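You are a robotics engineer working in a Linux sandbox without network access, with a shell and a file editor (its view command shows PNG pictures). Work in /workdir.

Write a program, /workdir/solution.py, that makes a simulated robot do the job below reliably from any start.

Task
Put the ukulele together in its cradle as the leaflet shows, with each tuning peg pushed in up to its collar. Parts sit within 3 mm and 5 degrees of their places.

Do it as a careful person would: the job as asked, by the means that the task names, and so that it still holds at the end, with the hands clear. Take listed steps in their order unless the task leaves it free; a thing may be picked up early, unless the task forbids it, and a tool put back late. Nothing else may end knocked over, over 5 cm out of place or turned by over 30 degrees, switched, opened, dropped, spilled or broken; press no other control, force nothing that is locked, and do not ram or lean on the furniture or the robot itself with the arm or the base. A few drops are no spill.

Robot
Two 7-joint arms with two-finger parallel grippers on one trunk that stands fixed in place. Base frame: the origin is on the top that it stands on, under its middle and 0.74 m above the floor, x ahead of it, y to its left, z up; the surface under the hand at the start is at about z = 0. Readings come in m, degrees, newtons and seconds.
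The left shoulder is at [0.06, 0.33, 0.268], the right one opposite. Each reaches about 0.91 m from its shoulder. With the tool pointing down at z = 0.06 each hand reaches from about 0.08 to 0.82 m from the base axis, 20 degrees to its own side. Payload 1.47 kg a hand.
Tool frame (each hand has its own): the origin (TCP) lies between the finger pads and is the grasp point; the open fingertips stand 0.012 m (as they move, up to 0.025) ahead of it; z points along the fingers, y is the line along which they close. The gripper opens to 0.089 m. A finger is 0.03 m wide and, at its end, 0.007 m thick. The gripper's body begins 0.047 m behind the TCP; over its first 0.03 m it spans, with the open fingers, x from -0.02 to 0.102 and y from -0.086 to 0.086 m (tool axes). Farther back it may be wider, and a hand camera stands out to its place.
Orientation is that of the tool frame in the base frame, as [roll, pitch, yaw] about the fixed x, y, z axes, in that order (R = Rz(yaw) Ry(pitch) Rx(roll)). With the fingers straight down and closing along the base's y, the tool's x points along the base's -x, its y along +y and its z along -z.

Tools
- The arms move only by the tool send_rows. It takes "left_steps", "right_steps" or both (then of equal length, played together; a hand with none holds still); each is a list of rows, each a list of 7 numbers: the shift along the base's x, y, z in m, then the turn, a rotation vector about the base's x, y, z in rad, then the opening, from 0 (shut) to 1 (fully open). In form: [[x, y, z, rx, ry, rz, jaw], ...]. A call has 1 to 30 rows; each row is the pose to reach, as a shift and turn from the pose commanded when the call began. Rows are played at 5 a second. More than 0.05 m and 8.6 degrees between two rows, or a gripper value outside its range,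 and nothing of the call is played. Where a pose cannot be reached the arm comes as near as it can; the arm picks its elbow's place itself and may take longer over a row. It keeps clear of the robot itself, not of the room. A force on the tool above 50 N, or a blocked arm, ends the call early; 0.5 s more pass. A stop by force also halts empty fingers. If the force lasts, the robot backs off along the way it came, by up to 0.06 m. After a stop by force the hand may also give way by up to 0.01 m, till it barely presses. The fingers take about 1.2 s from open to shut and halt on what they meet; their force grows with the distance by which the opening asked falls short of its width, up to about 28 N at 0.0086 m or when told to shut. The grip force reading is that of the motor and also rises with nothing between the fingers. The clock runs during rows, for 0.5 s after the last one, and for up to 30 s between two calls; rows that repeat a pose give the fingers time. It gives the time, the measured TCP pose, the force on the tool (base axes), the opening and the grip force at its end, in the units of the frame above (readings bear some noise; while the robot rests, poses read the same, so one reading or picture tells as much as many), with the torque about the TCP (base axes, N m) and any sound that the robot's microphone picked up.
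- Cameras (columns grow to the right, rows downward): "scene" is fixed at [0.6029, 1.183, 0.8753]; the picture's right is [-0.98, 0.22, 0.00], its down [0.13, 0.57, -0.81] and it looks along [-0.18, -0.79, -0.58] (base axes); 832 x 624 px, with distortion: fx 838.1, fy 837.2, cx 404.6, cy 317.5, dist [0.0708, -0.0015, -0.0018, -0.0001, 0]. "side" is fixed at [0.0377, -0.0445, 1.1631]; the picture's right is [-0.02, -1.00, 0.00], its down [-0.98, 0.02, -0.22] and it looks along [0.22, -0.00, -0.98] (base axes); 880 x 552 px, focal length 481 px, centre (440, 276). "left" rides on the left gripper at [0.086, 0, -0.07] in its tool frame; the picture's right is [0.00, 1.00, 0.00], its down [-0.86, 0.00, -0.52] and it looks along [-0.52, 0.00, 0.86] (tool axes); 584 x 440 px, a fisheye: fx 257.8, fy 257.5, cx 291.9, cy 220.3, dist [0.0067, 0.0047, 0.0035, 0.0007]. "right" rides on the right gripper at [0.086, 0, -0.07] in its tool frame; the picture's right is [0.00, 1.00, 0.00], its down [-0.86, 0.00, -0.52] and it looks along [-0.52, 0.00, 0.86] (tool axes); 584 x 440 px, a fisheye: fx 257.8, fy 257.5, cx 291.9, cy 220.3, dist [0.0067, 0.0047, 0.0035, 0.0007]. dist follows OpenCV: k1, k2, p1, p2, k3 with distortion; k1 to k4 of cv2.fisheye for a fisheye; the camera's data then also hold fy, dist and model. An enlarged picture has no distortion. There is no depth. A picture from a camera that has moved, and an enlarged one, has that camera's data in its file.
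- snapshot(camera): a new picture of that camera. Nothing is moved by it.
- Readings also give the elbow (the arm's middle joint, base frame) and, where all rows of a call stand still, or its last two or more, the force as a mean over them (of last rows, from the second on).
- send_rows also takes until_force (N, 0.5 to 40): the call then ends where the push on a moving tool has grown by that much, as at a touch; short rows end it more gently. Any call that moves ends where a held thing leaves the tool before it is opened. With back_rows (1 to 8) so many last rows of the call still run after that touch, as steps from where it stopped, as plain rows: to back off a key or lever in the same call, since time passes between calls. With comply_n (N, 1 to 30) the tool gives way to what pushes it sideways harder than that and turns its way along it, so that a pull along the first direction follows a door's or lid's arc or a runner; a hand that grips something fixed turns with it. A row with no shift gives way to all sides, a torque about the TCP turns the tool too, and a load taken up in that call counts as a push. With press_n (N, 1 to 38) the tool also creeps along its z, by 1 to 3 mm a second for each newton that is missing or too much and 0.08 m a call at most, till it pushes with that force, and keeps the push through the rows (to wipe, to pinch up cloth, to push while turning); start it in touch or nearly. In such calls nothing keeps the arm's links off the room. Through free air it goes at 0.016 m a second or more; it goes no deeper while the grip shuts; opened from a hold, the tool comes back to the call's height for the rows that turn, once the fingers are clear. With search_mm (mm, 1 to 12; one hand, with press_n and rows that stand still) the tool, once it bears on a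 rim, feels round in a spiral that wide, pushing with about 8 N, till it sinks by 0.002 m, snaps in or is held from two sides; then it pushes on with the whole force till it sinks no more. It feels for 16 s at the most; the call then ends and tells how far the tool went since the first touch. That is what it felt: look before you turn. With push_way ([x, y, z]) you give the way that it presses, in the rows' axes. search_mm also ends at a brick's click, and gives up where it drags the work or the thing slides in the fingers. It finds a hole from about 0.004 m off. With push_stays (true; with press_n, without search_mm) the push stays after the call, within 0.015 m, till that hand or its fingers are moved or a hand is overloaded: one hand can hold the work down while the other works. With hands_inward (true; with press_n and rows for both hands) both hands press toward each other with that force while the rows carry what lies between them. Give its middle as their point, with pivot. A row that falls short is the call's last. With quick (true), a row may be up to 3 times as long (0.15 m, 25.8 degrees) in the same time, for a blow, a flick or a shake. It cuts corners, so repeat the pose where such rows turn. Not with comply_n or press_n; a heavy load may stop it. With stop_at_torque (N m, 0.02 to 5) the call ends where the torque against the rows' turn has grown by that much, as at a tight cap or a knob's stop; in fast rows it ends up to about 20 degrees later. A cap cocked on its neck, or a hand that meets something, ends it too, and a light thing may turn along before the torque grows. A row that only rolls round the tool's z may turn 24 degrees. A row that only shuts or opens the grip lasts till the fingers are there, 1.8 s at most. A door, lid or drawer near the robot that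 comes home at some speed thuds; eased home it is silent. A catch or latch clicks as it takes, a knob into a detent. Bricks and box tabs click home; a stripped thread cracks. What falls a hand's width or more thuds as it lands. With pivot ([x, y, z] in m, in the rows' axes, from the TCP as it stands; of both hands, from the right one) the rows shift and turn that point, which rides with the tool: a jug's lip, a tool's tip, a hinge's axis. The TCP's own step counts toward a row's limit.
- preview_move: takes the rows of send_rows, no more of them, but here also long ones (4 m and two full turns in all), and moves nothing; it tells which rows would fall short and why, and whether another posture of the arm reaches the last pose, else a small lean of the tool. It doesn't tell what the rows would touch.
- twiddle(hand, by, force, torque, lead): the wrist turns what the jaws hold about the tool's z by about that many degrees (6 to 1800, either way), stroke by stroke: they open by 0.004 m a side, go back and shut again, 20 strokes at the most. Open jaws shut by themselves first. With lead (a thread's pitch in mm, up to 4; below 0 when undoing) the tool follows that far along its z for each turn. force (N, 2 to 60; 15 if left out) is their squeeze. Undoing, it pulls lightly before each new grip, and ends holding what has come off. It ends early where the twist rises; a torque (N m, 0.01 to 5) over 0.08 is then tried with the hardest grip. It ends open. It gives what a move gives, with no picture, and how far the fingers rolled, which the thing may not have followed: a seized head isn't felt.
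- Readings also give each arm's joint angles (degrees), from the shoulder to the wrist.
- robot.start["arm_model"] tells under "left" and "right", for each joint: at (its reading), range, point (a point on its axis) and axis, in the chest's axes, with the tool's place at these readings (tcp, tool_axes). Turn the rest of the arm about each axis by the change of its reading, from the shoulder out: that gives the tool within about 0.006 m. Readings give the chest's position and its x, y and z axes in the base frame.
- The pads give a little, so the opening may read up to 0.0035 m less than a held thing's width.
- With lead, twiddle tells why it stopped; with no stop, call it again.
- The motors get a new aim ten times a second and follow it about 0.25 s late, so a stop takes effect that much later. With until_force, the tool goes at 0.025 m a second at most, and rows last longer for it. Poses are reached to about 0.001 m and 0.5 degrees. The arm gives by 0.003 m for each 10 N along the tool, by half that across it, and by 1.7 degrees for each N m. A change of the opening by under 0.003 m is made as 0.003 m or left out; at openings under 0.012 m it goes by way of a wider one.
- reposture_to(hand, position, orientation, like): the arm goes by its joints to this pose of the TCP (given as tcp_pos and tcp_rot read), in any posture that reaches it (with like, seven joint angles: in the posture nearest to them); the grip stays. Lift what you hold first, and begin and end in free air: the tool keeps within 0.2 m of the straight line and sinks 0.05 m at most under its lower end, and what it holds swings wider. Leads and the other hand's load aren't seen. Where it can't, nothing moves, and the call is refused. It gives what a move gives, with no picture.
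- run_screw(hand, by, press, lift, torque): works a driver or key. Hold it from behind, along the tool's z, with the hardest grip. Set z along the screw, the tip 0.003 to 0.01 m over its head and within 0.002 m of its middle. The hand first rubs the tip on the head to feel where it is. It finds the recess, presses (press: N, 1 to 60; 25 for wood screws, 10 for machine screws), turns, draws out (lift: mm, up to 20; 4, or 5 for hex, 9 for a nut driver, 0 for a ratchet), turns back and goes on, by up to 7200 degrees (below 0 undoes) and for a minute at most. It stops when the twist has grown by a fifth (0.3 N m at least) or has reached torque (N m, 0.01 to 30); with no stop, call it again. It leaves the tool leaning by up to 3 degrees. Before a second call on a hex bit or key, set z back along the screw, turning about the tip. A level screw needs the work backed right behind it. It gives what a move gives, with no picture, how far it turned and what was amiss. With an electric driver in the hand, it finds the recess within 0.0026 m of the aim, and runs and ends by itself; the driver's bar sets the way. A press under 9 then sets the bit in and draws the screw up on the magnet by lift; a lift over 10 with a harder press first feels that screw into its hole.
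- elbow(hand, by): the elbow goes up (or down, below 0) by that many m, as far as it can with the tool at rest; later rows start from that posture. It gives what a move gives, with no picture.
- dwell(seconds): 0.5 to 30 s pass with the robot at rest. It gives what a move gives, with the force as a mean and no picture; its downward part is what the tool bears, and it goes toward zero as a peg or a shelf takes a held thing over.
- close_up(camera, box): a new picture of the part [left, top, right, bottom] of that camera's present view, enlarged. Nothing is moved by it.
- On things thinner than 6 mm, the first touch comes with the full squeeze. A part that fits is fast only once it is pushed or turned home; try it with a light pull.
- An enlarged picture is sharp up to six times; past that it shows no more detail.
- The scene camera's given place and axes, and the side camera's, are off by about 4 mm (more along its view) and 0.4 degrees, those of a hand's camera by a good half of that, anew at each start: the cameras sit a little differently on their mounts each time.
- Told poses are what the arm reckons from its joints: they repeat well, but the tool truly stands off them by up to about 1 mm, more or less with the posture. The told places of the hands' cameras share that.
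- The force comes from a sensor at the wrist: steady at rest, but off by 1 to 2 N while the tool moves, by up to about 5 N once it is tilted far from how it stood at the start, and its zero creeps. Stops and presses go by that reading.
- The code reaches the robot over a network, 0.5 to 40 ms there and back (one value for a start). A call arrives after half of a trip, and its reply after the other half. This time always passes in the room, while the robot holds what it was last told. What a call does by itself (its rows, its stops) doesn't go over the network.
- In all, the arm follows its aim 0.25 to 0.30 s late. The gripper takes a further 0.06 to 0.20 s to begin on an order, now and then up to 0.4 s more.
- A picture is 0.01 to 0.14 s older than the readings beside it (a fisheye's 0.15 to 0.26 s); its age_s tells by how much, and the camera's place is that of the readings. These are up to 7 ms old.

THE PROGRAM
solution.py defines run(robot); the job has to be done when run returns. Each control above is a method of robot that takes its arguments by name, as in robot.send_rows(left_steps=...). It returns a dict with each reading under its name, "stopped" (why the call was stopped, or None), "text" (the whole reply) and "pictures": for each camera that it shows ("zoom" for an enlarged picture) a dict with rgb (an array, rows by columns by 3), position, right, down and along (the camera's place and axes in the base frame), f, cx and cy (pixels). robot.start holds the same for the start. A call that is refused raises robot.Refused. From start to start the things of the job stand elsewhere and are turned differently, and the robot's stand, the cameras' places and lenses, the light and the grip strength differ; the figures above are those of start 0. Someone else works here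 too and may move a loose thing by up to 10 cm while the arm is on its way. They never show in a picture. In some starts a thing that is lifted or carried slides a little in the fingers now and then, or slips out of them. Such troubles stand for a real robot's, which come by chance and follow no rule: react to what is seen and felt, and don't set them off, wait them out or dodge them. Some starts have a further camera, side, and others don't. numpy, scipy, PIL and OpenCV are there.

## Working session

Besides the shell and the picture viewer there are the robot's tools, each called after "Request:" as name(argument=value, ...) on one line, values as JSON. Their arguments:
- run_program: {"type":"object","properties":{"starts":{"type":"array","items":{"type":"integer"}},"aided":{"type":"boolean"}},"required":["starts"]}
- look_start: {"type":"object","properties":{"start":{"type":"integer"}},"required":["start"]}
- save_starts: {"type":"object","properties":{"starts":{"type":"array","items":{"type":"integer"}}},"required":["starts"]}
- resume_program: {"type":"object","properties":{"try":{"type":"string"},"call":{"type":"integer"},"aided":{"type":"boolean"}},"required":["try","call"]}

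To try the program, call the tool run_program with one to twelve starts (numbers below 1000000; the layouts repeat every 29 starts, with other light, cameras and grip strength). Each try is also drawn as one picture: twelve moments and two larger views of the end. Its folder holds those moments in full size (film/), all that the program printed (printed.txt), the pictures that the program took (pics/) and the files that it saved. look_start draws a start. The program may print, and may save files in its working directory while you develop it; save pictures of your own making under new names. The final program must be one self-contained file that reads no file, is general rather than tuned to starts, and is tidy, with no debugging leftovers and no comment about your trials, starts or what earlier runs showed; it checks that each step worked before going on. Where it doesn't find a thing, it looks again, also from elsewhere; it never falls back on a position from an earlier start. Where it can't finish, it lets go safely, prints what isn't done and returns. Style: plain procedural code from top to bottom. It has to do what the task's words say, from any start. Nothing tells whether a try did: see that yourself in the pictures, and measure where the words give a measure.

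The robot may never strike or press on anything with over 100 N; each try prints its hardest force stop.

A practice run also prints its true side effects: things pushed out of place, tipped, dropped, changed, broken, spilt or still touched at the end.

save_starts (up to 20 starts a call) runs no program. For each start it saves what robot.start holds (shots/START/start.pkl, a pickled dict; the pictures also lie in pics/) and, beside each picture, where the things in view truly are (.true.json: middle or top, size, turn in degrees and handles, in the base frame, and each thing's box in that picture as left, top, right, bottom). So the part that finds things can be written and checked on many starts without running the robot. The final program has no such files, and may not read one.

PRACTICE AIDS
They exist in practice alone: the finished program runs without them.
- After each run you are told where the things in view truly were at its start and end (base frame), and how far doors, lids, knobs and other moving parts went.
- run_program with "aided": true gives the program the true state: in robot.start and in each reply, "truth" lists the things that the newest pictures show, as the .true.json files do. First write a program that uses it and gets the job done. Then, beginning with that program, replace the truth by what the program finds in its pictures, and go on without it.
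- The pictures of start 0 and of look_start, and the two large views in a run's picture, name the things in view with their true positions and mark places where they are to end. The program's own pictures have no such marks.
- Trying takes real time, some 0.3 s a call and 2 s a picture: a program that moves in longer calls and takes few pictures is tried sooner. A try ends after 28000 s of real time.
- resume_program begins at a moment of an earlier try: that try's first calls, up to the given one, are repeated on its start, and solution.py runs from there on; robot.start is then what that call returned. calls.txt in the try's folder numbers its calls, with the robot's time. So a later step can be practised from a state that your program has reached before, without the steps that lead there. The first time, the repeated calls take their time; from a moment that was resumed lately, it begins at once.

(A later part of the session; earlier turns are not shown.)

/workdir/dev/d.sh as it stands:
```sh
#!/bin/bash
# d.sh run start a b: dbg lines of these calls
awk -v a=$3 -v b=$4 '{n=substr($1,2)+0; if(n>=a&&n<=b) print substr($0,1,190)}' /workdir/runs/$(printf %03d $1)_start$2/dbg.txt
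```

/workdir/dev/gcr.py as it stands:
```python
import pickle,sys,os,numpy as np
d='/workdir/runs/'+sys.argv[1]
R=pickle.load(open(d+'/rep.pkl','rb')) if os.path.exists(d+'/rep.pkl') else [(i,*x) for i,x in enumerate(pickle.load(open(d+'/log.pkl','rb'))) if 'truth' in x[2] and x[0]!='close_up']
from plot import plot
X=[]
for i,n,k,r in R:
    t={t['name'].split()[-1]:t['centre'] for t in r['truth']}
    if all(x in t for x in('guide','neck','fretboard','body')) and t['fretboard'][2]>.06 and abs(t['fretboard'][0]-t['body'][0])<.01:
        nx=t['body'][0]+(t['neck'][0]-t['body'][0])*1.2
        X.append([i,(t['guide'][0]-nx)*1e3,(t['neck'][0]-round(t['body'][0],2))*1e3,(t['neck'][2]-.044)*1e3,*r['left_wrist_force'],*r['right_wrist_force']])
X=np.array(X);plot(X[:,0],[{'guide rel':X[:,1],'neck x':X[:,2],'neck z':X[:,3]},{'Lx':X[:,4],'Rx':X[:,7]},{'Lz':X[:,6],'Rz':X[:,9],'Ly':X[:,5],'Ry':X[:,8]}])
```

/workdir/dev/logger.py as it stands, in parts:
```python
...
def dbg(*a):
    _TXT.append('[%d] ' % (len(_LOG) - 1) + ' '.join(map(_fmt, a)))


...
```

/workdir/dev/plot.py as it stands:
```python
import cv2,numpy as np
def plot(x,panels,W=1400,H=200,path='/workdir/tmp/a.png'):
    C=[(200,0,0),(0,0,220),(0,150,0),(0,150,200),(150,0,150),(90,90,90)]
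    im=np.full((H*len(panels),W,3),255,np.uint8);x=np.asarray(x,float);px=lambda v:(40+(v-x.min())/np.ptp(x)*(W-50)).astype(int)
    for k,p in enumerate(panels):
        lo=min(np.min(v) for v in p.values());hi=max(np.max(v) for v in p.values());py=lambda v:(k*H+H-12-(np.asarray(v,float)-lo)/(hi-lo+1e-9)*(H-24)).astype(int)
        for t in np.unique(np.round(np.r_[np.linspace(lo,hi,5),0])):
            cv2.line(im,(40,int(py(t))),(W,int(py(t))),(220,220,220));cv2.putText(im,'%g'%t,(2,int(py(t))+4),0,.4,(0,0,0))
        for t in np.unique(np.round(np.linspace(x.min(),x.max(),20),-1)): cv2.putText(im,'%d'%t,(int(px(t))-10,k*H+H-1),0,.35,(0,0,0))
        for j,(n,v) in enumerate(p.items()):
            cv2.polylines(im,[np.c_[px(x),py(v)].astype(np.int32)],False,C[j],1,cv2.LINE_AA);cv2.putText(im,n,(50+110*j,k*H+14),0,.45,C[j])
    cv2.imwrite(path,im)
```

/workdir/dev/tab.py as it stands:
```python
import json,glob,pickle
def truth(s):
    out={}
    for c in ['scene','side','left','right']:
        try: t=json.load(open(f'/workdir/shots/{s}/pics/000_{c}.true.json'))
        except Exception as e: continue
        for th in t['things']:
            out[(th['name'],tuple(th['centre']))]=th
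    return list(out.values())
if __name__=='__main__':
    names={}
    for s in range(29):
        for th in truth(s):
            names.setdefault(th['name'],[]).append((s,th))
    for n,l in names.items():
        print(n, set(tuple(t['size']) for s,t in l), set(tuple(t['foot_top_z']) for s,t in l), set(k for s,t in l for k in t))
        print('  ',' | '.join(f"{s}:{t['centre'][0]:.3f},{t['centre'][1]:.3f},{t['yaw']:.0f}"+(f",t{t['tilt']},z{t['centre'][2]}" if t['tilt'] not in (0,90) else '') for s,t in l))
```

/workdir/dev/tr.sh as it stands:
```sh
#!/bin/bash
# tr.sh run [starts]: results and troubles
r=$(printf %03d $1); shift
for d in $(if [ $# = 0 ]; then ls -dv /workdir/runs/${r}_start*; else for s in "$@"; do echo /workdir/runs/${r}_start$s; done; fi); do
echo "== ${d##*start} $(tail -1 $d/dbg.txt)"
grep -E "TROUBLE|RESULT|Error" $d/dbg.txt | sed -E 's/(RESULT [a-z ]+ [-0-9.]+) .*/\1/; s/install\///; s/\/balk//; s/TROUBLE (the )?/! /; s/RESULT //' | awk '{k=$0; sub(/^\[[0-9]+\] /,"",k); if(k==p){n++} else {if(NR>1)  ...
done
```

Request:
run_program(starts=[175,190,178,180,196,201,194,179], aided=true)

```text
start 175: the program ran to its end; ended at 1457 s after 858 calls; force stops 0; side effects: none; picture: runs/026_start175/film.png
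truly, at the start (base frame, m): spruce brace middle [0.12, -0.221, 0.008], turned -90.0 degrees; ukulele neck middle [0.425, -0.147, 0.03], turned -90.0 degrees; spruce soundboard middle [0.327, 0.442, 0.02], turned -2.0 degrees; rosette ring middle [0.287, -0.27, 0.006], turned -9.0 degrees; ukulele bridge middle [0.429, -0.336, 0.005], turned -97.0 degrees; fretboard middle [0.43, 0.159, 0.017], turned -90.0 degrees; white saddle middle [0.149, 0.121, 0.002], turned -71.0 degrees; black string guide middle [0.161, -0.364, 0.008], turned -43.0 degrees; tuning peg middle [0.266, -0.382, 0.02], turned -87.0 degrees; tuning peg middle [0.344, -0.382, 0.02], turned -90.0 degrees; tuning peg middle [0.264, -0.438, 0.02], turned -90.0 degrees; tuning peg middle [0.344, -0.438, 0.02], turned -90.0 degrees; leaflet middle [0.601, -0.002, 0.133], turned -94.0 degrees; ukulele body middle [0.27, 0.13, 0.034], turned -90.0 degrees
truly, at the end (base frame, m): spruce brace middle [0.27, 0.151, 0.052], turned -90.0 degrees; ukulele neck middle [0.27, -0.127, 0.044], turned -90.0 degrees; spruce soundboard middle [0.27, 0.131, 0.062], turned -90.0 degrees; rosette ring middle [0.27, 0.087, 0.061], turned 127.0 degrees; ukulele bridge middle [0.27, 0.184, 0.068], turned -91.0 degrees; fretboard middle [0.27, -0.061, 0.066], turned -90.0 degrees; white saddle middle [0.271, 0.184, 0.074], turned -91.0 degrees; black string guide middle [0.27, -0.167, 0.065], turned 90.0 degrees; tuning peg middle [0.266, -0.382, 0.02], turned -87.0 degrees; tuning peg middle [0.344, -0.382, 0.02], turned -90.0 degrees; tuning peg middle [0.264, -0.438, 0.02], turned -90.0 degrees; tuning peg middle [0.462, 0.3, 0.006], turned -180.0 degrees
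solution.py:1705: UserWarning: Gimbal lock detected. Setting third angle to zero since it is not possible to uniquely determine all angles.
  plan = choose_grip(cell, thing, seating, aside)
Stopped, because no arm can get at the seat of the peg. Not fitted: peg, peg, peg, peg

start 190: the program ran to its end; ended at 2254 s after 1309 calls; force stops 0; side effects: none; picture: runs/026_start190/film.png
truly, at the start (base frame, m): spruce brace middle [0.168, -0.439, 0.008], turned -24.0 degrees; ukulele neck middle [0.475, -0.097, 0.03], turned -90.0 degrees; spruce soundboard middle [0.272, 0.491, 0.021], turned 48.0 degrees; rosette ring middle [0.28, -0.236, 0.006], turned -143.0 degrees; ukulele bridge middle [0.158, -0.211, 0.005], turned 159.0 degrees; fretboard middle [0.48, 0.209, 0.017], turned -90.0 degrees; white saddle middle [0.08, 0.095, 0.008], turned 69.0 degrees; black string guide middle [0.356, 0.025, 0.015], turned 99.0 degrees; tuning peg middle [0.314, -0.332, 0.02], turned -90.0 degrees; tuning peg middle [0.388, -0.35, 0.011], turned -91.0 degrees; tuning peg middle [0.314, -0.388, 0.02], turned -90.0 degrees; tuning peg middle [0.394, -0.388, 0.02], turned -90.0 degrees; leaflet middle [0.649, 0.071, 0.133], turned -88.0 degrees; ukulele body middle [0.32, 0.18, 0.034], turned -90.0 degrees
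truly, at the end (base frame, m): spruce brace middle [0.32, 0.202, 0.052], turned -90.0 degrees; ukulele neck middle [0.319, -0.075, 0.044], turned -90.0 degrees; spruce soundboard middle [0.32, 0.182, 0.062], turned -90.0 degrees; rosette ring middle [0.319, 0.137, 0.061], turned -71.0 degrees; ukulele bridge middle [0.32, 0.234, 0.068], turned 89.0 degrees; fretboard middle [0.319, -0.009, 0.066], turned -90.0 degrees; white saddle middle [0.32, 0.234, 0.074], turned -91.0 degrees; black string guide middle [0.32, -0.115, 0.065], turned 91.0 degrees; tuning peg middle [0.291, -0.155, 0.048], turned -90.0 degrees; tuning peg middle [0.348, -0.2, 0.048], turned 91.0 degrees; tuning peg middle [0.348, -0.155, 0.048], turned 90.0 degrees; tuning peg middle [0.291, -0.201, 0.048], turned -90.0 degrees
The ukulele is assembled.

start 178: the program ran to its end; ended at 2279 s after 1393 calls; force stops 0; side effects: none; picture: runs/026_start178/film.png
truly, at the start (base frame, m): spruce brace middle [0.33, -0.467, 0.008], turned 104.0 degrees; ukulele neck middle [0.475, -0.097, 0.03], turned -90.0 degrees; spruce soundboard middle [0.406, 0.456, 0.022], turned -12.0 degrees; rosette ring middle [0.26, -0.173, 0.006], turned -168.0 degrees; ukulele bridge middle [0.133, 0.093, 0.005], turned 141.0 degrees; fretboard middle [0.48, 0.209, 0.017], turned -90.0 degrees; white saddle middle [0.06, -0.216, 0.008], turned -144.0 degrees; black string guide middle [0.124, -0.112, 0.008], turned -35.0 degrees; tuning peg middle [0.314, -0.332, 0.02], turned -90.0 degrees; tuning peg middle [0.394, -0.332, 0.02], turned -90.0 degrees; tuning peg middle [0.314, -0.388, 0.02], turned -90.0 degrees; tuning peg middle [0.394, -0.388, 0.02], turned -90.0 degrees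; leaflet middle [0.635, 0.081, 0.133], turned -87.0 degrees; ukulele body middle [0.32, 0.18, 0.034], turned -90.0 degrees
truly, at the end (base frame, m): spruce brace middle [0.32, 0.202, 0.052], turned 90.0 degrees; ukulele neck middle [0.319, -0.075, 0.044], turned -90.0 degrees; spruce soundboard middle [0.32, 0.182, 0.062], turned -90.0 degrees; rosette ring middle [0.319, 0.137, 0.061], turned 70.0 degrees; ukulele bridge middle [0.319, 0.234, 0.068], turned 90.0 degrees; fretboard middle [0.319, -0.009, 0.066], turned -90.0 degrees; white saddle middle [0.319, 0.233, 0.074], turned 90.0 degrees; black string guide middle [0.319, -0.114, 0.065], turned 89.0 degrees; tuning peg middle [0.29, -0.155, 0.048], turned -90.0 degrees; tuning peg middle [0.29, -0.2, 0.048], turned -90.0 degrees; tuning peg middle [0.347, -0.2, 0.048], turned 90.0 degrees; tuning peg middle [0.347, -0.155, 0.048], turned 90.0 degrees
The ukulele is assembled.

start 180: the program ran to its end; ended at 994 s after 590 calls; force stops 0; side effects: none; picture: runs/026_start180/film.png
truly, at the start (base frame, m): spruce brace middle [0.32, -0.221, 0.008], turned 47.0 degrees; ukulele neck middle [0.425, -0.147, 0.03], turned -90.0 degrees; spruce soundboard middle [0.3, 0.442, 0.02], turned 16.0 degrees; rosette ring middle [0.53, -0.354, 0.006], turned 14.0 degrees; ukulele bridge middle [0.02, -0.096, 0.005], turned 177.0 degrees; fretboard middle [0.43, 0.159, 0.017], turned -90.0 degrees; white saddle middle [0.105, 0.115, 0.008], turned 177.0 degrees; black string guide middle [0.016, -0.201, 0.008], turned -75.0 degrees; tuning peg middle [0.264, -0.382, 0.02], turned -90.0 degrees; tuning peg middle [0.342, -0.382, 0.02], turned -92.0 degrees; tuning peg middle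 [0.264, -0.438, 0.02], turned -90.0 degrees; tuning peg middle [0.342, -0.426, 0.015], turned -83.0 degrees; leaflet middle [0.596, 0.024, 0.133], turned -85.0 degrees; ukulele body middle [0.27, 0.13, 0.034], turned -90.0 degrees
truly, at the end (base frame, m): spruce brace middle [0.27, 0.15, 0.052], turned 90.0 degrees; ukulele neck middle [0.271, -0.127, 0.044], turned -89.0 degrees; spruce soundboard middle [0.29, 0.419, 0.025], turned 20.0 degrees; rosette ring middle [0.53, -0.354, 0.006], turned 14.0 degrees; ukulele bridge middle [0.02, -0.096, 0.005], turned 177.0 degrees; fretboard middle [0.43, 0.159, 0.017], turned -90.0 degrees; white saddle middle [0.105, 0.115, 0.008], turned 177.0 degrees; black string guide middle [0.016, -0.201, 0.008], turned -75.0 degrees; tuning peg middle [0.264, -0.382, 0.02], turned -90.0 degrees; tuning peg middle [0.342, -0.382, 0.02], turned -92.0 degrees; tuning peg middle [0.264, -0.438, 0.02], turned -90.0 degrees; tuning peg middle [0.342, -0.426, 0.015], turned -83.0 degrees
Stopped, because the fingers met something beside the soundboard. Not fitted: soundboard, rosette, bridge, saddle, string guide, fretboard, peg, peg, peg, peg

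start 196: the program ran to its end; ended at 1232 s after 710 calls; force stops 0; side effects: none; picture: runs/026_start196/film.png
truly, at the start (base frame, m): spruce brace middle [0.238, -0.255, 0.008], turned 14.0 degrees; ukulele neck middle [0.425, -0.147, 0.03], turned -90.0 degrees; spruce soundboard middle [0.348, 0.468, 0.018], turned -14.0 degrees; rosette ring middle [0.304, -0.557, 0.006], turned -16.0 degrees; ukulele bridge middle [0.322, -0.176, 0.005], turned 104.0 degrees; fretboard middle [0.43, 0.159, 0.017], turned -90.0 degrees; white saddle middle [0.272, -0.06, 0.016], turned -149.0 degrees; black string guide middle [0.11, -0.25, 0.008], turned 49.0 degrees; tuning peg middle [0.27, -0.383, 0.02], turned -86.0 degrees; tuning peg middle [0.344, -0.382, 0.02], turned -90.0 degrees; tuning peg middle [0.271, -0.424, 0.012], turned -94.0 degrees; tuning peg middle [0.337, -0.421, 0.011], turned -87.0 degrees; leaflet middle [0.592, 0.055, 0.133], turned -90.0 degrees; ukulele body middle [0.27, 0.13, 0.034], turned -90.0 degrees
truly, at the end (base frame, m): spruce brace middle [0.27, 0.15, 0.052], turned -90.0 degrees; ukulele neck middle [0.27, -0.127, 0.044], turned -90.0 degrees; spruce soundboard middle [0.27, 0.131, 0.062], turned -90.0 degrees; rosette ring middle [0.27, 0.086, 0.061], turned 73.0 degrees; ukulele bridge middle [0.27, 0.183, 0.068], turned 91.0 degrees; fretboard middle [0.27, -0.062, 0.066], turned -90.0 degrees; white saddle middle [0.27, 0.183, 0.074], turned 91.0 degrees; black string guide middle [0.269, -0.167, 0.065], turned -90.0 degrees; tuning peg middle [0.27, -0.383, 0.02], turned -86.0 degrees; tuning peg middle [0.344, -0.382, 0.02], turned -90.0 degrees; tuning peg middle [0.271, -0.424,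 0.012], turned -94.0 degrees; tuning peg middle [0.337, -0.421, 0.011], turned -87.0 degrees
Stopped, because no arm can get at the seat of the peg. Not fitted: peg, peg, peg, peg

start 201: the program ran to its end; ended at 1707 s after 919 calls; force stops 0; side effects: none; picture: runs/026_start201/film.png
truly, at the start (base frame, m): spruce brace middle [0.024, -0.16, 0.008], turned -173.0 degrees; ukulele neck middle [0.475, -0.097, 0.03], turned -90.0 degrees; spruce soundboard middle [0.375, 0.475, 0.022], turned 73.0 degrees; rosette ring middle [0.353, -0.23, 0.006], turned -1.0 degrees; ukulele bridge middle [0.406, -0.037, 0.005], turned 12.0 degrees; fretboard middle [0.48, 0.209, 0.017], turned -90.0 degrees; white saddle middle [0.367, 0.012, 0.002], turned 166.0 degrees; black string guide middle [0.153, 0.019, 0.008], turned -23.0 degrees; tuning peg middle [0.321, -0.346, 0.012], turned -92.0 degrees; tuning peg middle [0.394, -0.332, 0.02], turned -90.0 degrees; tuning peg middle [0.314, -0.388, 0.02], turned -90.0 degrees; tuning peg middle [0.394, -0.388, 0.02], turned -90.0 degrees; leaflet middle [0.62, 0.049, 0.133], turned -90.0 degrees; ukulele body middle [0.32, 0.18, 0.034], turned -90.0 degrees
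truly, at the end (base frame, m): spruce brace middle [0.32, 0.201, 0.052], turned 90.0 degrees; ukulele neck middle [0.321, -0.077, 0.044], turned -90.0 degrees; spruce soundboard middle [0.32, 0.181, 0.062], turned -90.0 degrees; rosette ring middle [0.32, 0.136, 0.061], turned 75.0 degrees; ukulele bridge middle [0.32, 0.233, 0.068], turned 90.0 degrees; fretboard middle [0.48, 0.209, 0.017], turned -90.0 degrees; white saddle middle [0.37, 0.028, 0.002], turned 178.0 degrees; black string guide middle [0.153, 0.019, 0.008], turned -23.0 degrees; tuning peg middle [0.321, -0.346, 0.012], turned -92.0 degrees; tuning peg middle [0.394, -0.332, 0.02], turned -90.0 degrees; tuning peg middle [0.314, -0.388, 0.02], turned -90.0 degrees; tuning peg middle [0.394, -0.388, 0.02], turned -90.0 degrees
solution.py:1705: UserWarning: Gimbal lock detected. Setting third angle to zero since it is not possible to uniquely determine all angles.
  plan = choose_grip(cell, thing, seating, aside)
Stopped, because there is no grip on the saddle. Not fitted: saddle, string guide, fretboard, peg, peg, peg, peg

start 194: the program ran to its end; ended at 3794 s after 2215 calls; force stops 0; side effects: none; picture: runs/026_start194/film.png
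truly, at the start (base frame, m): spruce brace middle [0.295, -0.19, 0.008], turned 71.0 degrees; ukulele neck middle [0.245, -0.036, 0.019], turned 175.0 degrees; spruce soundboard middle [0.37, 0.416, 0.022], turned 28.0 degrees; rosette ring middle [0.49, -0.372, 0.006], turned 100.0 degrees; ukulele bridge middle [0.451, -0.042, 0.005], turned -124.0 degrees; fretboard middle [0.43, 0.159, 0.017], turned -90.0 degrees; white saddle middle [0.3, -0.293, 0.008], turned -3.0 degrees; black string guide middle [0.011, -0.088, 0.008], turned 118.0 degrees; tuning peg middle [0.264, -0.382, 0.02], turned -90.0 degrees; tuning peg middle [0.347, -0.402, 0.011], turned -90.0 degrees; tuning peg middle [0.264, -0.438, 0.02], turned -90.0 degrees; tuning peg middle [0.344, -0.438, 0.02], turned -90.0 degrees; leaflet middle [0.613, -0.002, 0.133], turned -90.0 degrees; ukulele body middle [0.27, 0.13, 0.034], turned -90.0 degrees
truly, at the end (base frame, m): spruce brace middle [0.27, 0.151, 0.052], turned -90.0 degrees; ukulele neck middle [0.271, -0.126, 0.044], turned -90.0 degrees; spruce soundboard middle [0.27, 0.132, 0.062], turned -90.0 degrees; rosette ring middle [0.27, 0.087, 0.061], turned -113.0 degrees; ukulele bridge middle [0.269, 0.183, 0.068], turned -90.0 degrees; fretboard middle [0.271, -0.06, 0.066], turned -89.0 degrees; white saddle middle [0.27, 0.184, 0.074], turned -90.0 degrees; black string guide middle [0.272, -0.187, 0.06], turned -68.0 degrees; tuning peg middle [0.3, -0.205, 0.048], turned 91.0 degrees; tuning peg middle [0.301, -0.251, 0.048], turned 90.0 degrees; tuning peg middle [0.243, -0.251, 0.048], turned -90.0 degrees; tuning peg middle [0.243, -0.206, 0.048], turned -89.0 degrees
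Stopped, because the string guide is nowhere to be seen. Not fitted: string guide

start 179: the program ran to its end; ended at 1892 s after 1178 calls; force stops 0; side effects: none; picture: runs/026_start179/film.png
truly, at the start (base frame, m): spruce brace middle [0.173, -0.293, 0.008], turned -6.0 degrees; ukulele neck middle [0.479, -0.209, 0.025], turned -90.0 degrees; spruce soundboard middle [0.405, 0.465, 0.022], turned 160.0 degrees; rosette ring middle [0.302, -0.219, 0.006], turned 175.0 degrees; ukulele bridge middle [0.464, 0.034, 0.005], turned -69.0 degrees; fretboard middle [0.48, 0.209, 0.017], turned -90.0 degrees; white saddle middle [0.113, 0.107, 0.008], turned -42.0 degrees; black string guide middle [0.143, 0.051, 0.008], turned -64.0 degrees; tuning peg middle [0.314, -0.332, 0.02], turned -90.0 degrees; tuning peg middle [0.394, -0.332, 0.02], turned -90.0 degrees; tuning peg middle [0.322, -0.388, 0.02], turned -94.0 degrees; tuning peg middle [0.394, -0.388, 0.02], turned -90.0 degrees; leaflet middle [0.646, -0.024, 0.133], turned -88.0 degrees; ukulele body middle [0.32, 0.18, 0.034], turned -90.0 degrees
truly, at the end (base frame, m): spruce brace middle [0.32, 0.201, 0.052], turned -90.0 degrees; ukulele neck middle [0.32, -0.076, 0.044], turned -90.0 degrees; spruce soundboard middle [0.319, 0.182, 0.062], turned -90.0 degrees; rosette ring middle [0.319, 0.137, 0.061], turned 176.0 degrees; ukulele bridge middle [0.319, 0.234, 0.068], turned -90.0 degrees; fretboard middle [0.319, -0.009, 0.066], turned -90.0 degrees; white saddle middle [0.32, 0.234, 0.074], turned -90.0 degrees; black string guide middle [0.327, -0.115, 0.065], turned -90.0 degrees; tuning peg middle [0.291, -0.156, 0.048], turned -90.0 degrees; tuning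 peg middle [0.292, -0.201, 0.048], turned -90.0 degrees; tuning peg middle [0.349, -0.2, 0.048], turned 91.0 degrees; tuning peg middle [0.349, -0.155, 0.048], turned 91.0 degrees
The ukulele is assembled.
```

```bash
cd /workdir/dev; python ry.py | tr '|' '\n' | grep 026 | tr '\n' '|'; echo; grep -h "centred\|RESULT rosette" ../runs/026*/dbg.txt | cut -d' ' -f2-6 | paste - - ; bash tr.sh 26 | cut -c1-150; for s in 179 194 190 178; do echo; echo $s; python tj.py 026_start$s | tr ';' '\n' | awk '/gui.*,6[0-9]\//{f=1} f' | tr '\n' ';' | cut -c1-1100; done
```

```text
 026:175 Y213bs+sf | 026:178 Y33bs+sfpppp!OUTY141s+ | 026:179 Y267bs+sfpppp+ | 026:190 Y18bs+sfpppp+ | 026:194 Y338bs+sfpppp+s | 026:196 (slip)Y163bs+sf | 026:201 Y166b |
centred 20 [0.1 0.14 5.6	RESULT rosette -0.36 [-0.46 0.51
centred 29 [0.49 -0.33 7.02	centred 9 [0.04 -0.05 5.61
RESULT rosette -0.39 [0.05 0.28	centred 12 [0.13 -0.01 6.03
RESULT rosette -0.29 [0.2 -0.09	centred 29 [0.26 -0.07 5.71
RESULT rosette -0.36 [0.19 0.27	centred 7 [-0.0 0.03 6.23
RESULT rosette -0.4 [0.12 0.25	centred 14 [0.15 -0.11 6.65
RESULT rosette -0.39 [-0.3 -0.57	centred 0 [-0.08 0.04 6.31
RESULT rosette -0.34 [-0.0 -0.27	centred 29 [-0.26 -0.81 6.75
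RESULT rosette -0.42 [-0.36 -0.27	
== 175 [858] real 1907.49 cpu 387.53 MB 558
[231] brace -0.1; [311] neck -0.28; [354] soundboard 0.0; [412] rosette -0.36; [458] bridge -0.19; [588] saddle 0.21; [635] ! fingers met something be
== 178 [1393] real 4164.75 cpu 540.76 MB 546
[229] brace -0.41; [307] neck -0.28; [350] soundboard -0.2; [416] ! left arm did not arrive: None @ install/release/move; [467] rosette -0.39; [509] b
== 179 [1178] real 3255.02 cpu 394.7 MB 553
[206] brace -0.12; [318] neck -0.31; [360] soundboard -0.26; [429] rosette -0.36; [474] bridge -0.34; [516] saddle 0.16; [574] string guide -0.12; [61
== 180 [590] real 1193.82 cpu 221.04 MB 551
[272] ! fingers missed the brace @ install/fetch/pick_up/grasp/close_on; [286] ! brace is not where it was seen @ install/fetch/pick_up/inspect/locate
== 190 [1309] real 3736.6 cpu 535.9 MB 551
[193] ! fingers met something beside the brace @ install/fetch/pick_up/grasp/close_on x2; [259] brace -0.12; [359] neck -0.27; [375] ! fingers met som
== 194 [2215] real 4964.39 cpu 745.13 MB 546
[229] brace -0.42; [308] neck -0.37; [351] soundboard 0.01; [405] rosette -0.39; [419] ! fingers met something beside the bridge @ install/fetch/pick_
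== 196 [710] real 1671.77 cpu 365.75 MB 546
[200] ! brace slipped out of the fingers @ install/fetch/pick_up/grasp/move/glide/send/take_readings; [262] brace -0.36; [365] neck -0.3; [409] soundb
== 201 [919] real 2025.37 cpu 500.04 MB 553
[227] brace -0.34; [304] neck -0.3; [347] soundboard 0.48; [416] rosette -0.42; [459] bridge -0.3; [476] ! fingers missed the saddle @ install/fetch/p

179
 565 gui 321,-117,66/-90/0; 592 fre 481,209,47/-90/0; 594 fre 481,208,120/-90/0; 595 fre 390,-12,120/-90/1; 599 fre 320,-12,120/-90/0; 603 fre 320,-11,83/-90/0; 606 fre 320,-12,75/-90/0; 610 fre 320,-12,67/-90/0; 661 gui 323,-117,65/-89/0; 663 fre 322,-11,66/-89/0; 665 gui 325,-117,65/-89/0; 676 gui 323,-116,65/-89/0; 684 gui 324,-118,65/-89/0; 697 gui 322,-117,65/-90/0; 715 fre 320,-11,66/-90/0; 722 gui 324,-116,65/-90/0; 725 gui 326,-117,65/-90/0; 727 gui 328,-117,65/-90/1; 819 gui 330,-116,65/-90/0; 820 fre 322,-11,66/-89/0 gui 332,-116,65/-89/0; 826 sou 319,182,62/-90/0 sad 319,234,74/-90/0; 842 gui 330,-115,65/-90/0; 856 gui 332,-115,65/-89/0; 859 rin 320,137,61/176/0; 861 bod 320,182,34/-90/0; 863 fre 322,-9,66/-89/1; 933 gui 330,-115,66/-89/1; 953 fre 320,-9,66/-89/1; 962 fre 322,-10,66/-89/0; 980 fre 320,-10,66/-90/1; 988 fre 322,-10,66/-89/0; 995 fre 320,-10,66/-90/1; 1055 gui 328,-115,65/-90/0; 1070 gui 326,-115,65/-90/1; 1076 gui 328,-115,65/-90/0; 1103 gui 326,-115,65/-90/1; 1108 gui 328,-115,65/-90/0; 1112 gui 326,-115,65/-90/0; ;

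194
 696 gui 271,-166,66/91/0; 721 fre 431,159,47/-90/0; 723 fre 431,159,120/-90/0; 724 fre 200,-63,119/-90/0; 728 fre 270,-61,120/-90/0; 731 fre 270,-61,84/-90/0; 734 fre 270,-61,76/-89/0; 737 fre 270,-61,73/-90/0; 738 fre 270,-61,67/-90/0; 829 fre 272,-61,66/-89/0 gui 274,-166,65/91/0; 850 gui 273,-168,65/90/1; 878 gui 271,-166,65/90/0; 885 fre 270,-61,66/-90/1; 897 gui 273,-166,65/91/0; 999 fre 272,-61,66/-89/0 gui 276,-166,65/92/0; 1067 sou 269,131,64/-89/1 sad 268,183,75/-89/1 fre 272,-61,68/-88/2 gui 278,-166,67/92/2; 1069 sou 269,131,62/-89/0 fre 272,-61,66/-89/0 gui 276,-166,65/92/1; 1204 gui 274,-166,65/91/0; 1205 fre 270,-61,66/-90/0; 1206 gui 272,-166,65/90/0; 1213 rin 269,87,61/-113/0; 1226 sad 270,183,74/-90/0; 1361 gui 270,-165,65/90/1; 1365 gui 272,-165,65/90/0; 1368 bod 270,132,34/-90/0; 1496 gui 272,-165,95/90/0; 1498 gui 273,-165,129/90/0; 1499 gui 200,-167,129/90/1; 1503 gui 272,-168,129/91/1; 1506 gui 271,-169,88/91/1; 1509 gui 271,-168,80/90/3; 1512 gui 271,-169,77/90/2; 1513 gui 271,-169,71/91/1; 1519 gui 271,-187,60/-66/90; 1541 gui 272,-187,60/-5/90; 1543 fre 271,

190
 646 gui 320,-116,67/91/1; 649 gui 320,-117,65/91/0; 673 fre 479,209,47/-90/0; 675 fre 479,208,120/-90/0; 676 fre 389,-13,120/-90/0; 680 fre 319,-11,120/-90/0; 684 fre 319,-11,83/-90/0; 687 fre 319,-11,75/-90/0; 691 fre 319,-11,67/-90/0; 735 gui 318,-116,65/90/0; 761 gui 318,-118,65/91/1; 786 gui 317,-116,65/90/1; 888 gui 319,-117,65/91/0; 890 gui 321,-117,65/91/0; 891 gui 323,-117,65/92/0; 892 fre 321,-11,66/-89/0; 904 rin 321,136,61/-71/0 fre 323,-11,66/-90/1; 922 fre 321,-11,66/-90/0; 939 gui 325,-116,65/92/0; 940 rin 319,136,61/-71/0; 1021 gui 322,-116,65/91/0; 1043 gui 324,-116,65/92/0; 1056 gui 322,-116,65/91/0; 1061 gui 324,-115,65/91/0; 1062 sad 320,234,74/-90/0; 1063 fre 321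,-9,66/-89/0; 1064 gui 322,-115,65/91/0; 1067 sou 319,182,62/-90/0; 1188 fre 319,-10,66/-90/0; 1189 gui 320,-115,65/91/0; 1191 bod 319,182,34/-90/0; 1215 gui 323,-115,65/91/0; 1227 gui 321,-115,65/91/0; 1230 gui 319,-115,65/90/1; 1236 gui 321,-115,65/91/0; 1238 gui 319,-115,65/90/1; ;

178
 619 gui 321,-117,67/90/1; 622 gui 322,-117,65/90/1; 646 fre 480,209,47/-90/0; 648 fre 481,209,120/-90/0; 649 fre 390,-11,120/-90/0; 653 fre 321,-12,120/-90/0; 657 fre 320,-12,84/-90/0; 660 fre 320,-12,76/-90/0; 663 fre 320,-12,73/-90/0; 664 fre 320,-12,67/-90/0; 716 gui 324,-116,65/90/0; 735 gui 322,-116,65/90/0; 753 fre 320,-10,66/-90/0; 775 gui 324,-115,65/91/1; 786 gui 322,-116,65/90/1; 791 bod 320,182,34/-90/0 rin 321,137,61/-56/0; 878 gui 324,-115,65/91/0; 879 fre 322,-10,66/-89/0 gui 326,-115,65/91/0; 883 gui 328,-115,65/91/0; 907 gui 326,-115,65/91/1; 926 gui 328,-115,65/92/0; 941 sad 319,235,74/91/0; 1013 fre 320,-9,66/-90/0 gui 326,-114,65/91/1; 1018 gui 328,-114,65/92/0; 1020 gui 326,-115,66/91/0; 1025 gui 328,-114,65/91/0; 1028 gui 326,-114,65/91/0; 1041 fre 322,-9,66/-90/0; 1044 rin 322,156,69/-38/0 sad 319,233,74/90/0 gui 328,-114,65/92/0; 1056 gui 326,-114,65/91/0; 1063 fre 320,-10,66/-90/0; 1130 gui 324,-114,65/91/0; 1145 fre 318,-9,66/-91/0 gui 322,-115,65/90/0; 1181 gui 324,-114,65/91/0; 1189 gui 322,-114,65/91/0; 1269 rin 322,156,99/-39/0; 1271 rin 321,155,124/-39/
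```

```bash
cd /workdir/dev; cat > tt.sh <<'E'
#!/bin/bash
# tt.sh run: only the troubles
for f in /workdir/runs/$(printf %03d $1)_start*/dbg.txt; do echo -n "$(basename $(dirname $f) | cut -c10-): "; grep "TROUBLE\|Error" $f | sed 's/ TROUBLE\( the\)\?//;s/ @ install\/\(fetch\/pick_up\/\)\?/ @/;s/\/\(glide\|send\|balk\|miss\|take_readings\)//g' | uniq -c -f1 | sed 's/^ *1 //;s/^ *\([0-9]\+\) /\1x/' | tr '\n' ';'; echo; done
E
bash tt.sh 26; for s in 179 178; do python gcr.py 026_start$s; cp ../tmp/a.png ../tmp/g$s.png; done; python -c "
import cv2,numpy as np
cv2.imwrite('/workdir/tmp/a.png',np.vstack([cv2.imread('/workdir/tmp/g%d.png'%s) for s in (179,178)]))"; bash d.sh 26 179 712 730 | cut -c1-100;  bash d.sh 26 178 1038 1045 | cut -c1-100; grep "examined string" ../runs/026*/dbg.txt | cut -c17-110
```

```text
175: 3x[635] fingers met something beside the string guide @install/fetch/pick_up/grasp/close_on;[846] right hand has no room at the headstock @install/start_peg/stand_against;6x[858] no arm can get at the seat of the peg @install/fetch/seating_of;
178: [416] left arm did not arrive: None @install/release/move;
179: 
180: [272] fingers missed the brace @install/fetch/pick_up/grasp/close_on;[286] brace is not where it was seen @install/fetch/pick_up/inspect/locate;[423] soundboard slipped out of the fingers @install/bring_to_seat/step_aside/travel/fly;6x[453] fingers met something beside the soundboard @install/fetch/pick_up/grasp/close_on;
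190: 2x[193] fingers met something beside the brace @install/fetch/pick_up/grasp/close_on;2x[375] fingers met something beside the soundboard @install/fetch/pick_up/grasp/close_on;[410] fingers missed the soundboard @install/fetch/pick_up/grasp/close_on;[1100] peg is not where it was seen @install/fetch/pick_up/inspect/locate;
194: [419] fingers met something beside the bridge @install/fetch/pick_up/grasp/close_on;[433] right arm did not arrive: None @install/fetch/pick_up/grasp/close_on/move;[649] string guide does not sit in the fingers as it should @install/fetch/pick_up/grasp;[1152] right arm did not arrive: None @install/start_peg/stand_against/travel/fly/swing/swing/swing/swing/move;[1522] string guide is not home @install;[1544] string guide does not sit in the fingers as it should @install/fetch/pick_up/grasp;[1561]re is no grip on the string guide @install/fetch/pick_up;4x[1723] string guide is nowhere to be seen @install/find_again;
196: [200] brace slipped out of the fingers @install/fetch/pick_up/grasp/move;[439] rosette slipped out of the fingers @install/bring_to_seat/step_aside/travel/fly/swing/swing;7x[705] no arm can get at the seat of the peg @install/fetch/seating_of;
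201: [476] fingers missed the saddle @install/fetch/pick_up/grasp/close_on;6x[488]re is no grip on the saddle @install/fetch/pick_up;
[713] squeeze 0.0 0.0 0.0 [0.5 -0.11 0.24] [0.0 0.0 0.0 0.0]
[714] squeeze -0.0 2.0 1.3 [0.8 -0.01 0.14] [-0.1 0.2 0.2 0.4]
[715] squeeze 0.1 3.5 2.8 [0.5 0.09 0.14] [0.0 0.2 0.5 -0.5]
[716] squeeze 0.4 4.9 3.7 [0.1 0.19 0.24] [-0.6 0.4 -0.1 0.0]
[717] squeeze 0.5 5.6 4.5 [0.2 0.19 0.24] [-0.3 0.4 0.2 -0.5]
[718] squeeze 0.6 7.3 6.1 [0.0 0.19 0.34] [-0.4 0.7 0.1 -0.6]
[719] squeeze 0.9 7.9 7.3 [-0.1 0.09 0.44] [-0.1 -0.1 0.6 -0.6]
[720] squeeze 0.7 9.1 8.2 [-0.1 0.19 0.04] [0.0 0.1 0.1 -0.7]
[721] squeeze 0.9 10.2 9.5 [-0.4 0.09 0.24] [-0.4 -0.2 0.5 -0.5]
[722] squeeze 1.6 10.7 9.7 [-0.3 0.29 0.34] [-0.4 -0.4 0.4 -0.6]
[723] squeeze 3.1 10.9 9.7 [-1.2 0.29 0.34] [-0.6 -0.1 0.9 -0.7]
[724] squeeze 4.8 10.8 9.7 [-1.3 0.09 0.34] [-0.4 -0.3 0.3 -0.6]
[725] squeeze 5.8 10.8 9.7 [-1.3 0.09 0.34] [-0.6 -0.5 0.6 -0.6]
[726] squeeze 8.7 10.9 10.0 [-2.0 -0.61 0.54] [-0.6 -0.1 0.8 -0.6]
[727] squeeze 9.7 11.1 9.7 [-1.7 -0.11 -0.26] [-0.5 -0.4 -0.2 1.2]
[728] squeeze 9.9 12.0 11.4 [-1.8 0.09 0.04] [-0.4 -0.1 -0.5 -0.6]
[729] squeeze 10.1 13.6 12.8 [-1.2 0.09 0.14] [-1.0 -0.1 1.2 -0.8]
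[730] squeeze 9.9 15.2 13.8 [-0.7 -0.01 0.14] [-0.8 -0.5 0.9 -0.5]
[1038] squeeze 5.7 9.1 10.2 [0.2 0.0 0.42] [1.5 -1.1 -1.3 1.0]
[1039] squeeze 6.19 10.3 11.1 [-0.8 0.3 0.02] [1.7 -1.3 -0.8 0.7]
[1040] squeeze 7.89 10.5 11.4 [0.0 0.1 0.52] [1.7 -1.3 -1.5 0.3]
[1041] unwound [2.7 0.1 -0.3] [-2.1 1.4 -0.9]
[1043] neck 0.87 [4.08 0.64 0.27 0.11 -0.57 0.28]
[1043] sight 2 [0.9 0.87] host [-0.51 0.11 -0.33 -0.03 0.01 -0.04] part [-0.31 -0.07 -0.53 0.28 -0.2
[1043] seen 7.65 [7.65 -0.27 -0.16 0.2 0.4 0.81]
t178/dbg.txt:[1241] examined string guide False -0.8 [-4.76 -0.13 -0.9 1.98 -0.36 0.83]
t178/dbg.txt:[1377] examined string guide True -0.07 [-0.26 -0.37 -0.24 2.61 0.6 -0.07]
t179/dbg.txt:[1163] examined string guide True -0.65 [0.93 0.19 -0.86 -1.35 0.71 -0.12]
t190/dbg.txt:[1293] examined string guide True -0.48 [-1.15 -0.06 -0.7 -0.59 0.78 0.8]
t194/dbg.txt:[1448] examined string guide False -0.55 [2.2 -0.29 -0.77 0.99 -0.71 0.7]
t194/dbg.txt:[1478] examined string guide False 0.48 [2.25 -0.24 0.39 -0.36 -0.35 0.53]
```

View /workdir/tmp/a.png

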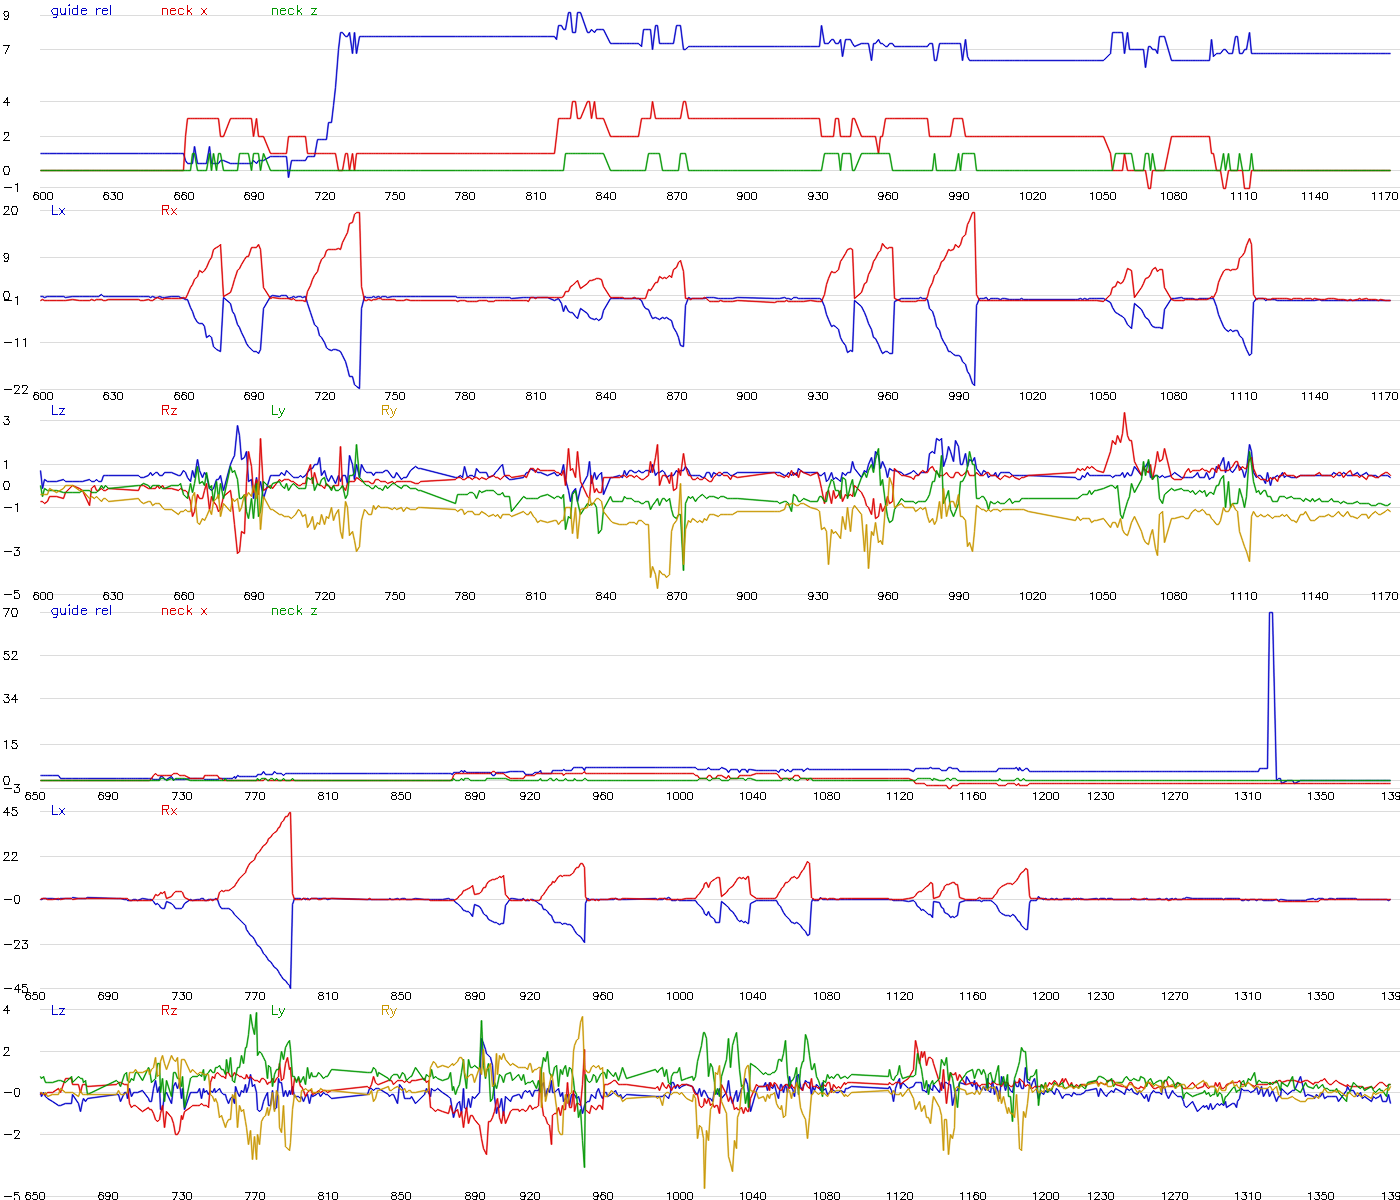

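```bash
cd /workdir/dev; grep stance ../runs/026_start179/dbg.txt | head -3 | cut -c1-120; grep -B1 "examined string" ../runs/026_start179/dbg.txt | cut -c1-150; bash d.sh 26 194 1478 1545 | grep -v resting | cut -c1-130; python show.py 26 179:1163 194:1512,1515
```

```text
[646] stance right 6.07 [21.23 -11.46 11.02][157.93 42.82 -105.41] [26.0 -3.0 -23.0 146.0 52.0 63.0 64.0]
[701] stance left 0.11 [15.0 0.0 16.21][180.0 0.0 -0.0] [79.0 15.0 -9.0 114.0 3.0 51.0 -112.0]
[705] stance right 4.11 [21.14 4.2 15.05][165.0 16.0 -0.0] [-15.0 6.0 48.0 127.0 -9.0 71.0 36.0]
[1163] sight 3 [0.76 0.56] host [-0.74 0.49 -0.04 0.06 -0.05 0.04] part [-0.31 0.73 -0.71 -2.15 0.86 -0.2]
[1163] examined string guide True -0.65 [0.93 0.19 -0.86 -1.35 0.71 -0.12]
[1478] sight 3 [0.8 0.66] host [0.31 -0.19 -0.65 0.17 0.28 0.04] part [0.38 -0.25 0.31 -1.3 0.7 -0.1]
[1478] examined string guide False 0.48 [2.25 -0.24 0.39 -0.36 -0.35 0.53]
[1481] plan string guide left True 12.22 3.62 36 45.0 [0.0 0.0 20.21][-180.0 0.0 -90.0] [70.0 22.0 -4.0 111.0 2.0 46.0 -24.0]
[1490] locate string guide 0.87 [272.64 -164.72 73.19][-1.19 0.65 0.58] moved [0.73 1.44]
[1490] plan string guide left True 12.43 3.62 36 45.0 [0.0 0.0 20.21][180.0 0.0 90.0] [66.0 22.0 0.0 112.0 1.0 45.0 -24.0]
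[1495] grasped 35.8 36 [-0.4 -0.8 0.8]
[1497] held 0.88 [-3.59 -0.19 3.72 0.45 -2.06 -0.04]
[1502] sight 1 [0.84 0.94] host [0.82 0.11 0.04 -0.06 -0.23 0.43] part [0.31 0.42 -0.48 0.1 -0.1 -0.14]
[1508] sight 2 [0.89 0.71] host [-0.28 0.07 0.21 -0.07 0.04 -0.03] part [-0.42 -0.24 0.47 1.86 0.06 0.24]
[1511] sight 2 [0.85 0.72] host [0.16 0.12 -0.19 -0.04 0.02 -0.0] part [0.21 0.37 -0.31 -1.19 -0.02 -0.29]
[1513] fed 1.66 of 6 [0.42 -0.5 1.66 0.28 0.02 0.12]
[1515] sight 2 [0.79 0.79] host [0.02 0.2 0.05 -0.03 0.01 -0.01] part [0.34 0.9 -1.31 0.22 -0.23 -0.16]
[1515] seen 0.37 [0.74 0.2 0.31 0.53 -0.22 -0.04]
[1516] SAYS stopped in row 4 (left hand): touch
[1516] fed 0.3 of 6 [0.7 -0.13 0.27 0.03 -0.12 -0.04]
[1518] sight 2 [0.79 0.83] host [0.05 0.07 -0.1 -0.02 0.0 -0.04] part [-0.39 0.3 -0.3 0.59 0.11 0.22]
[1518] seen 0.08 [0.26 0.1 0.07 0.64 -0.02 0.22]
[1522] sight 2 [0.77 0.54] host [0.02 -0.46 0.1 -0.02 0.02 -0.02] part [0.19 6.41 -4.36 -4.21 -0.27 -0.03]
[1522] RESULT string guide -4.3 [-0.44 -6.96 -4.39 3.55 0.29 0.22]
[1522] TROUBLE the string guide is not home @ install/install
[1528] plan string guide left True 12.66 3.62 36 45.0 [0.0 0.0 20.21][180.0 0.0 90.0] [64.0 20.0 2.0 117.0 1.0 40.0 -24.0]
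[1537] locate string guide 0.64 [271.74 -157.32 69.28][-2.42 -0.66 -179.07] moved [0.25 6.12]
[1537] plan string guide left True 12.2 3.62 36 45.0 [0.0 0.0 20.21][180.0 0.0 90.0] [71.0 23.0 -5.0 110.0 2.0 49.0 -24.0]
[1542] grasped 36.8 36 [0.3 -0.5 1.1]
[1544] held 0.42 [-10.86 0.0 -6.52 0.46 23.55 -0.22]
[1544] TROUBLE the string guide does not sit in the fingers as it should @ install/install/fetch/pick_up/graspTraceback (most recent call last):
  File "/workdir/dev/show.py", line 25, in <module>
    for v in (e[0].views() if e else [loadview(n,s,c,None)]):
                                      ~~~~~~~~^^^^^^^^^^^^
  File "/workdir/dev/show.py", line 8, in loadview
    L,F=_c[d];c=load(F[call]);c.update(hand=L[call][1]['camera'],tag='wide',i=call);v=mk(c)
                     ~^^^^^^
KeyError: 1512
```

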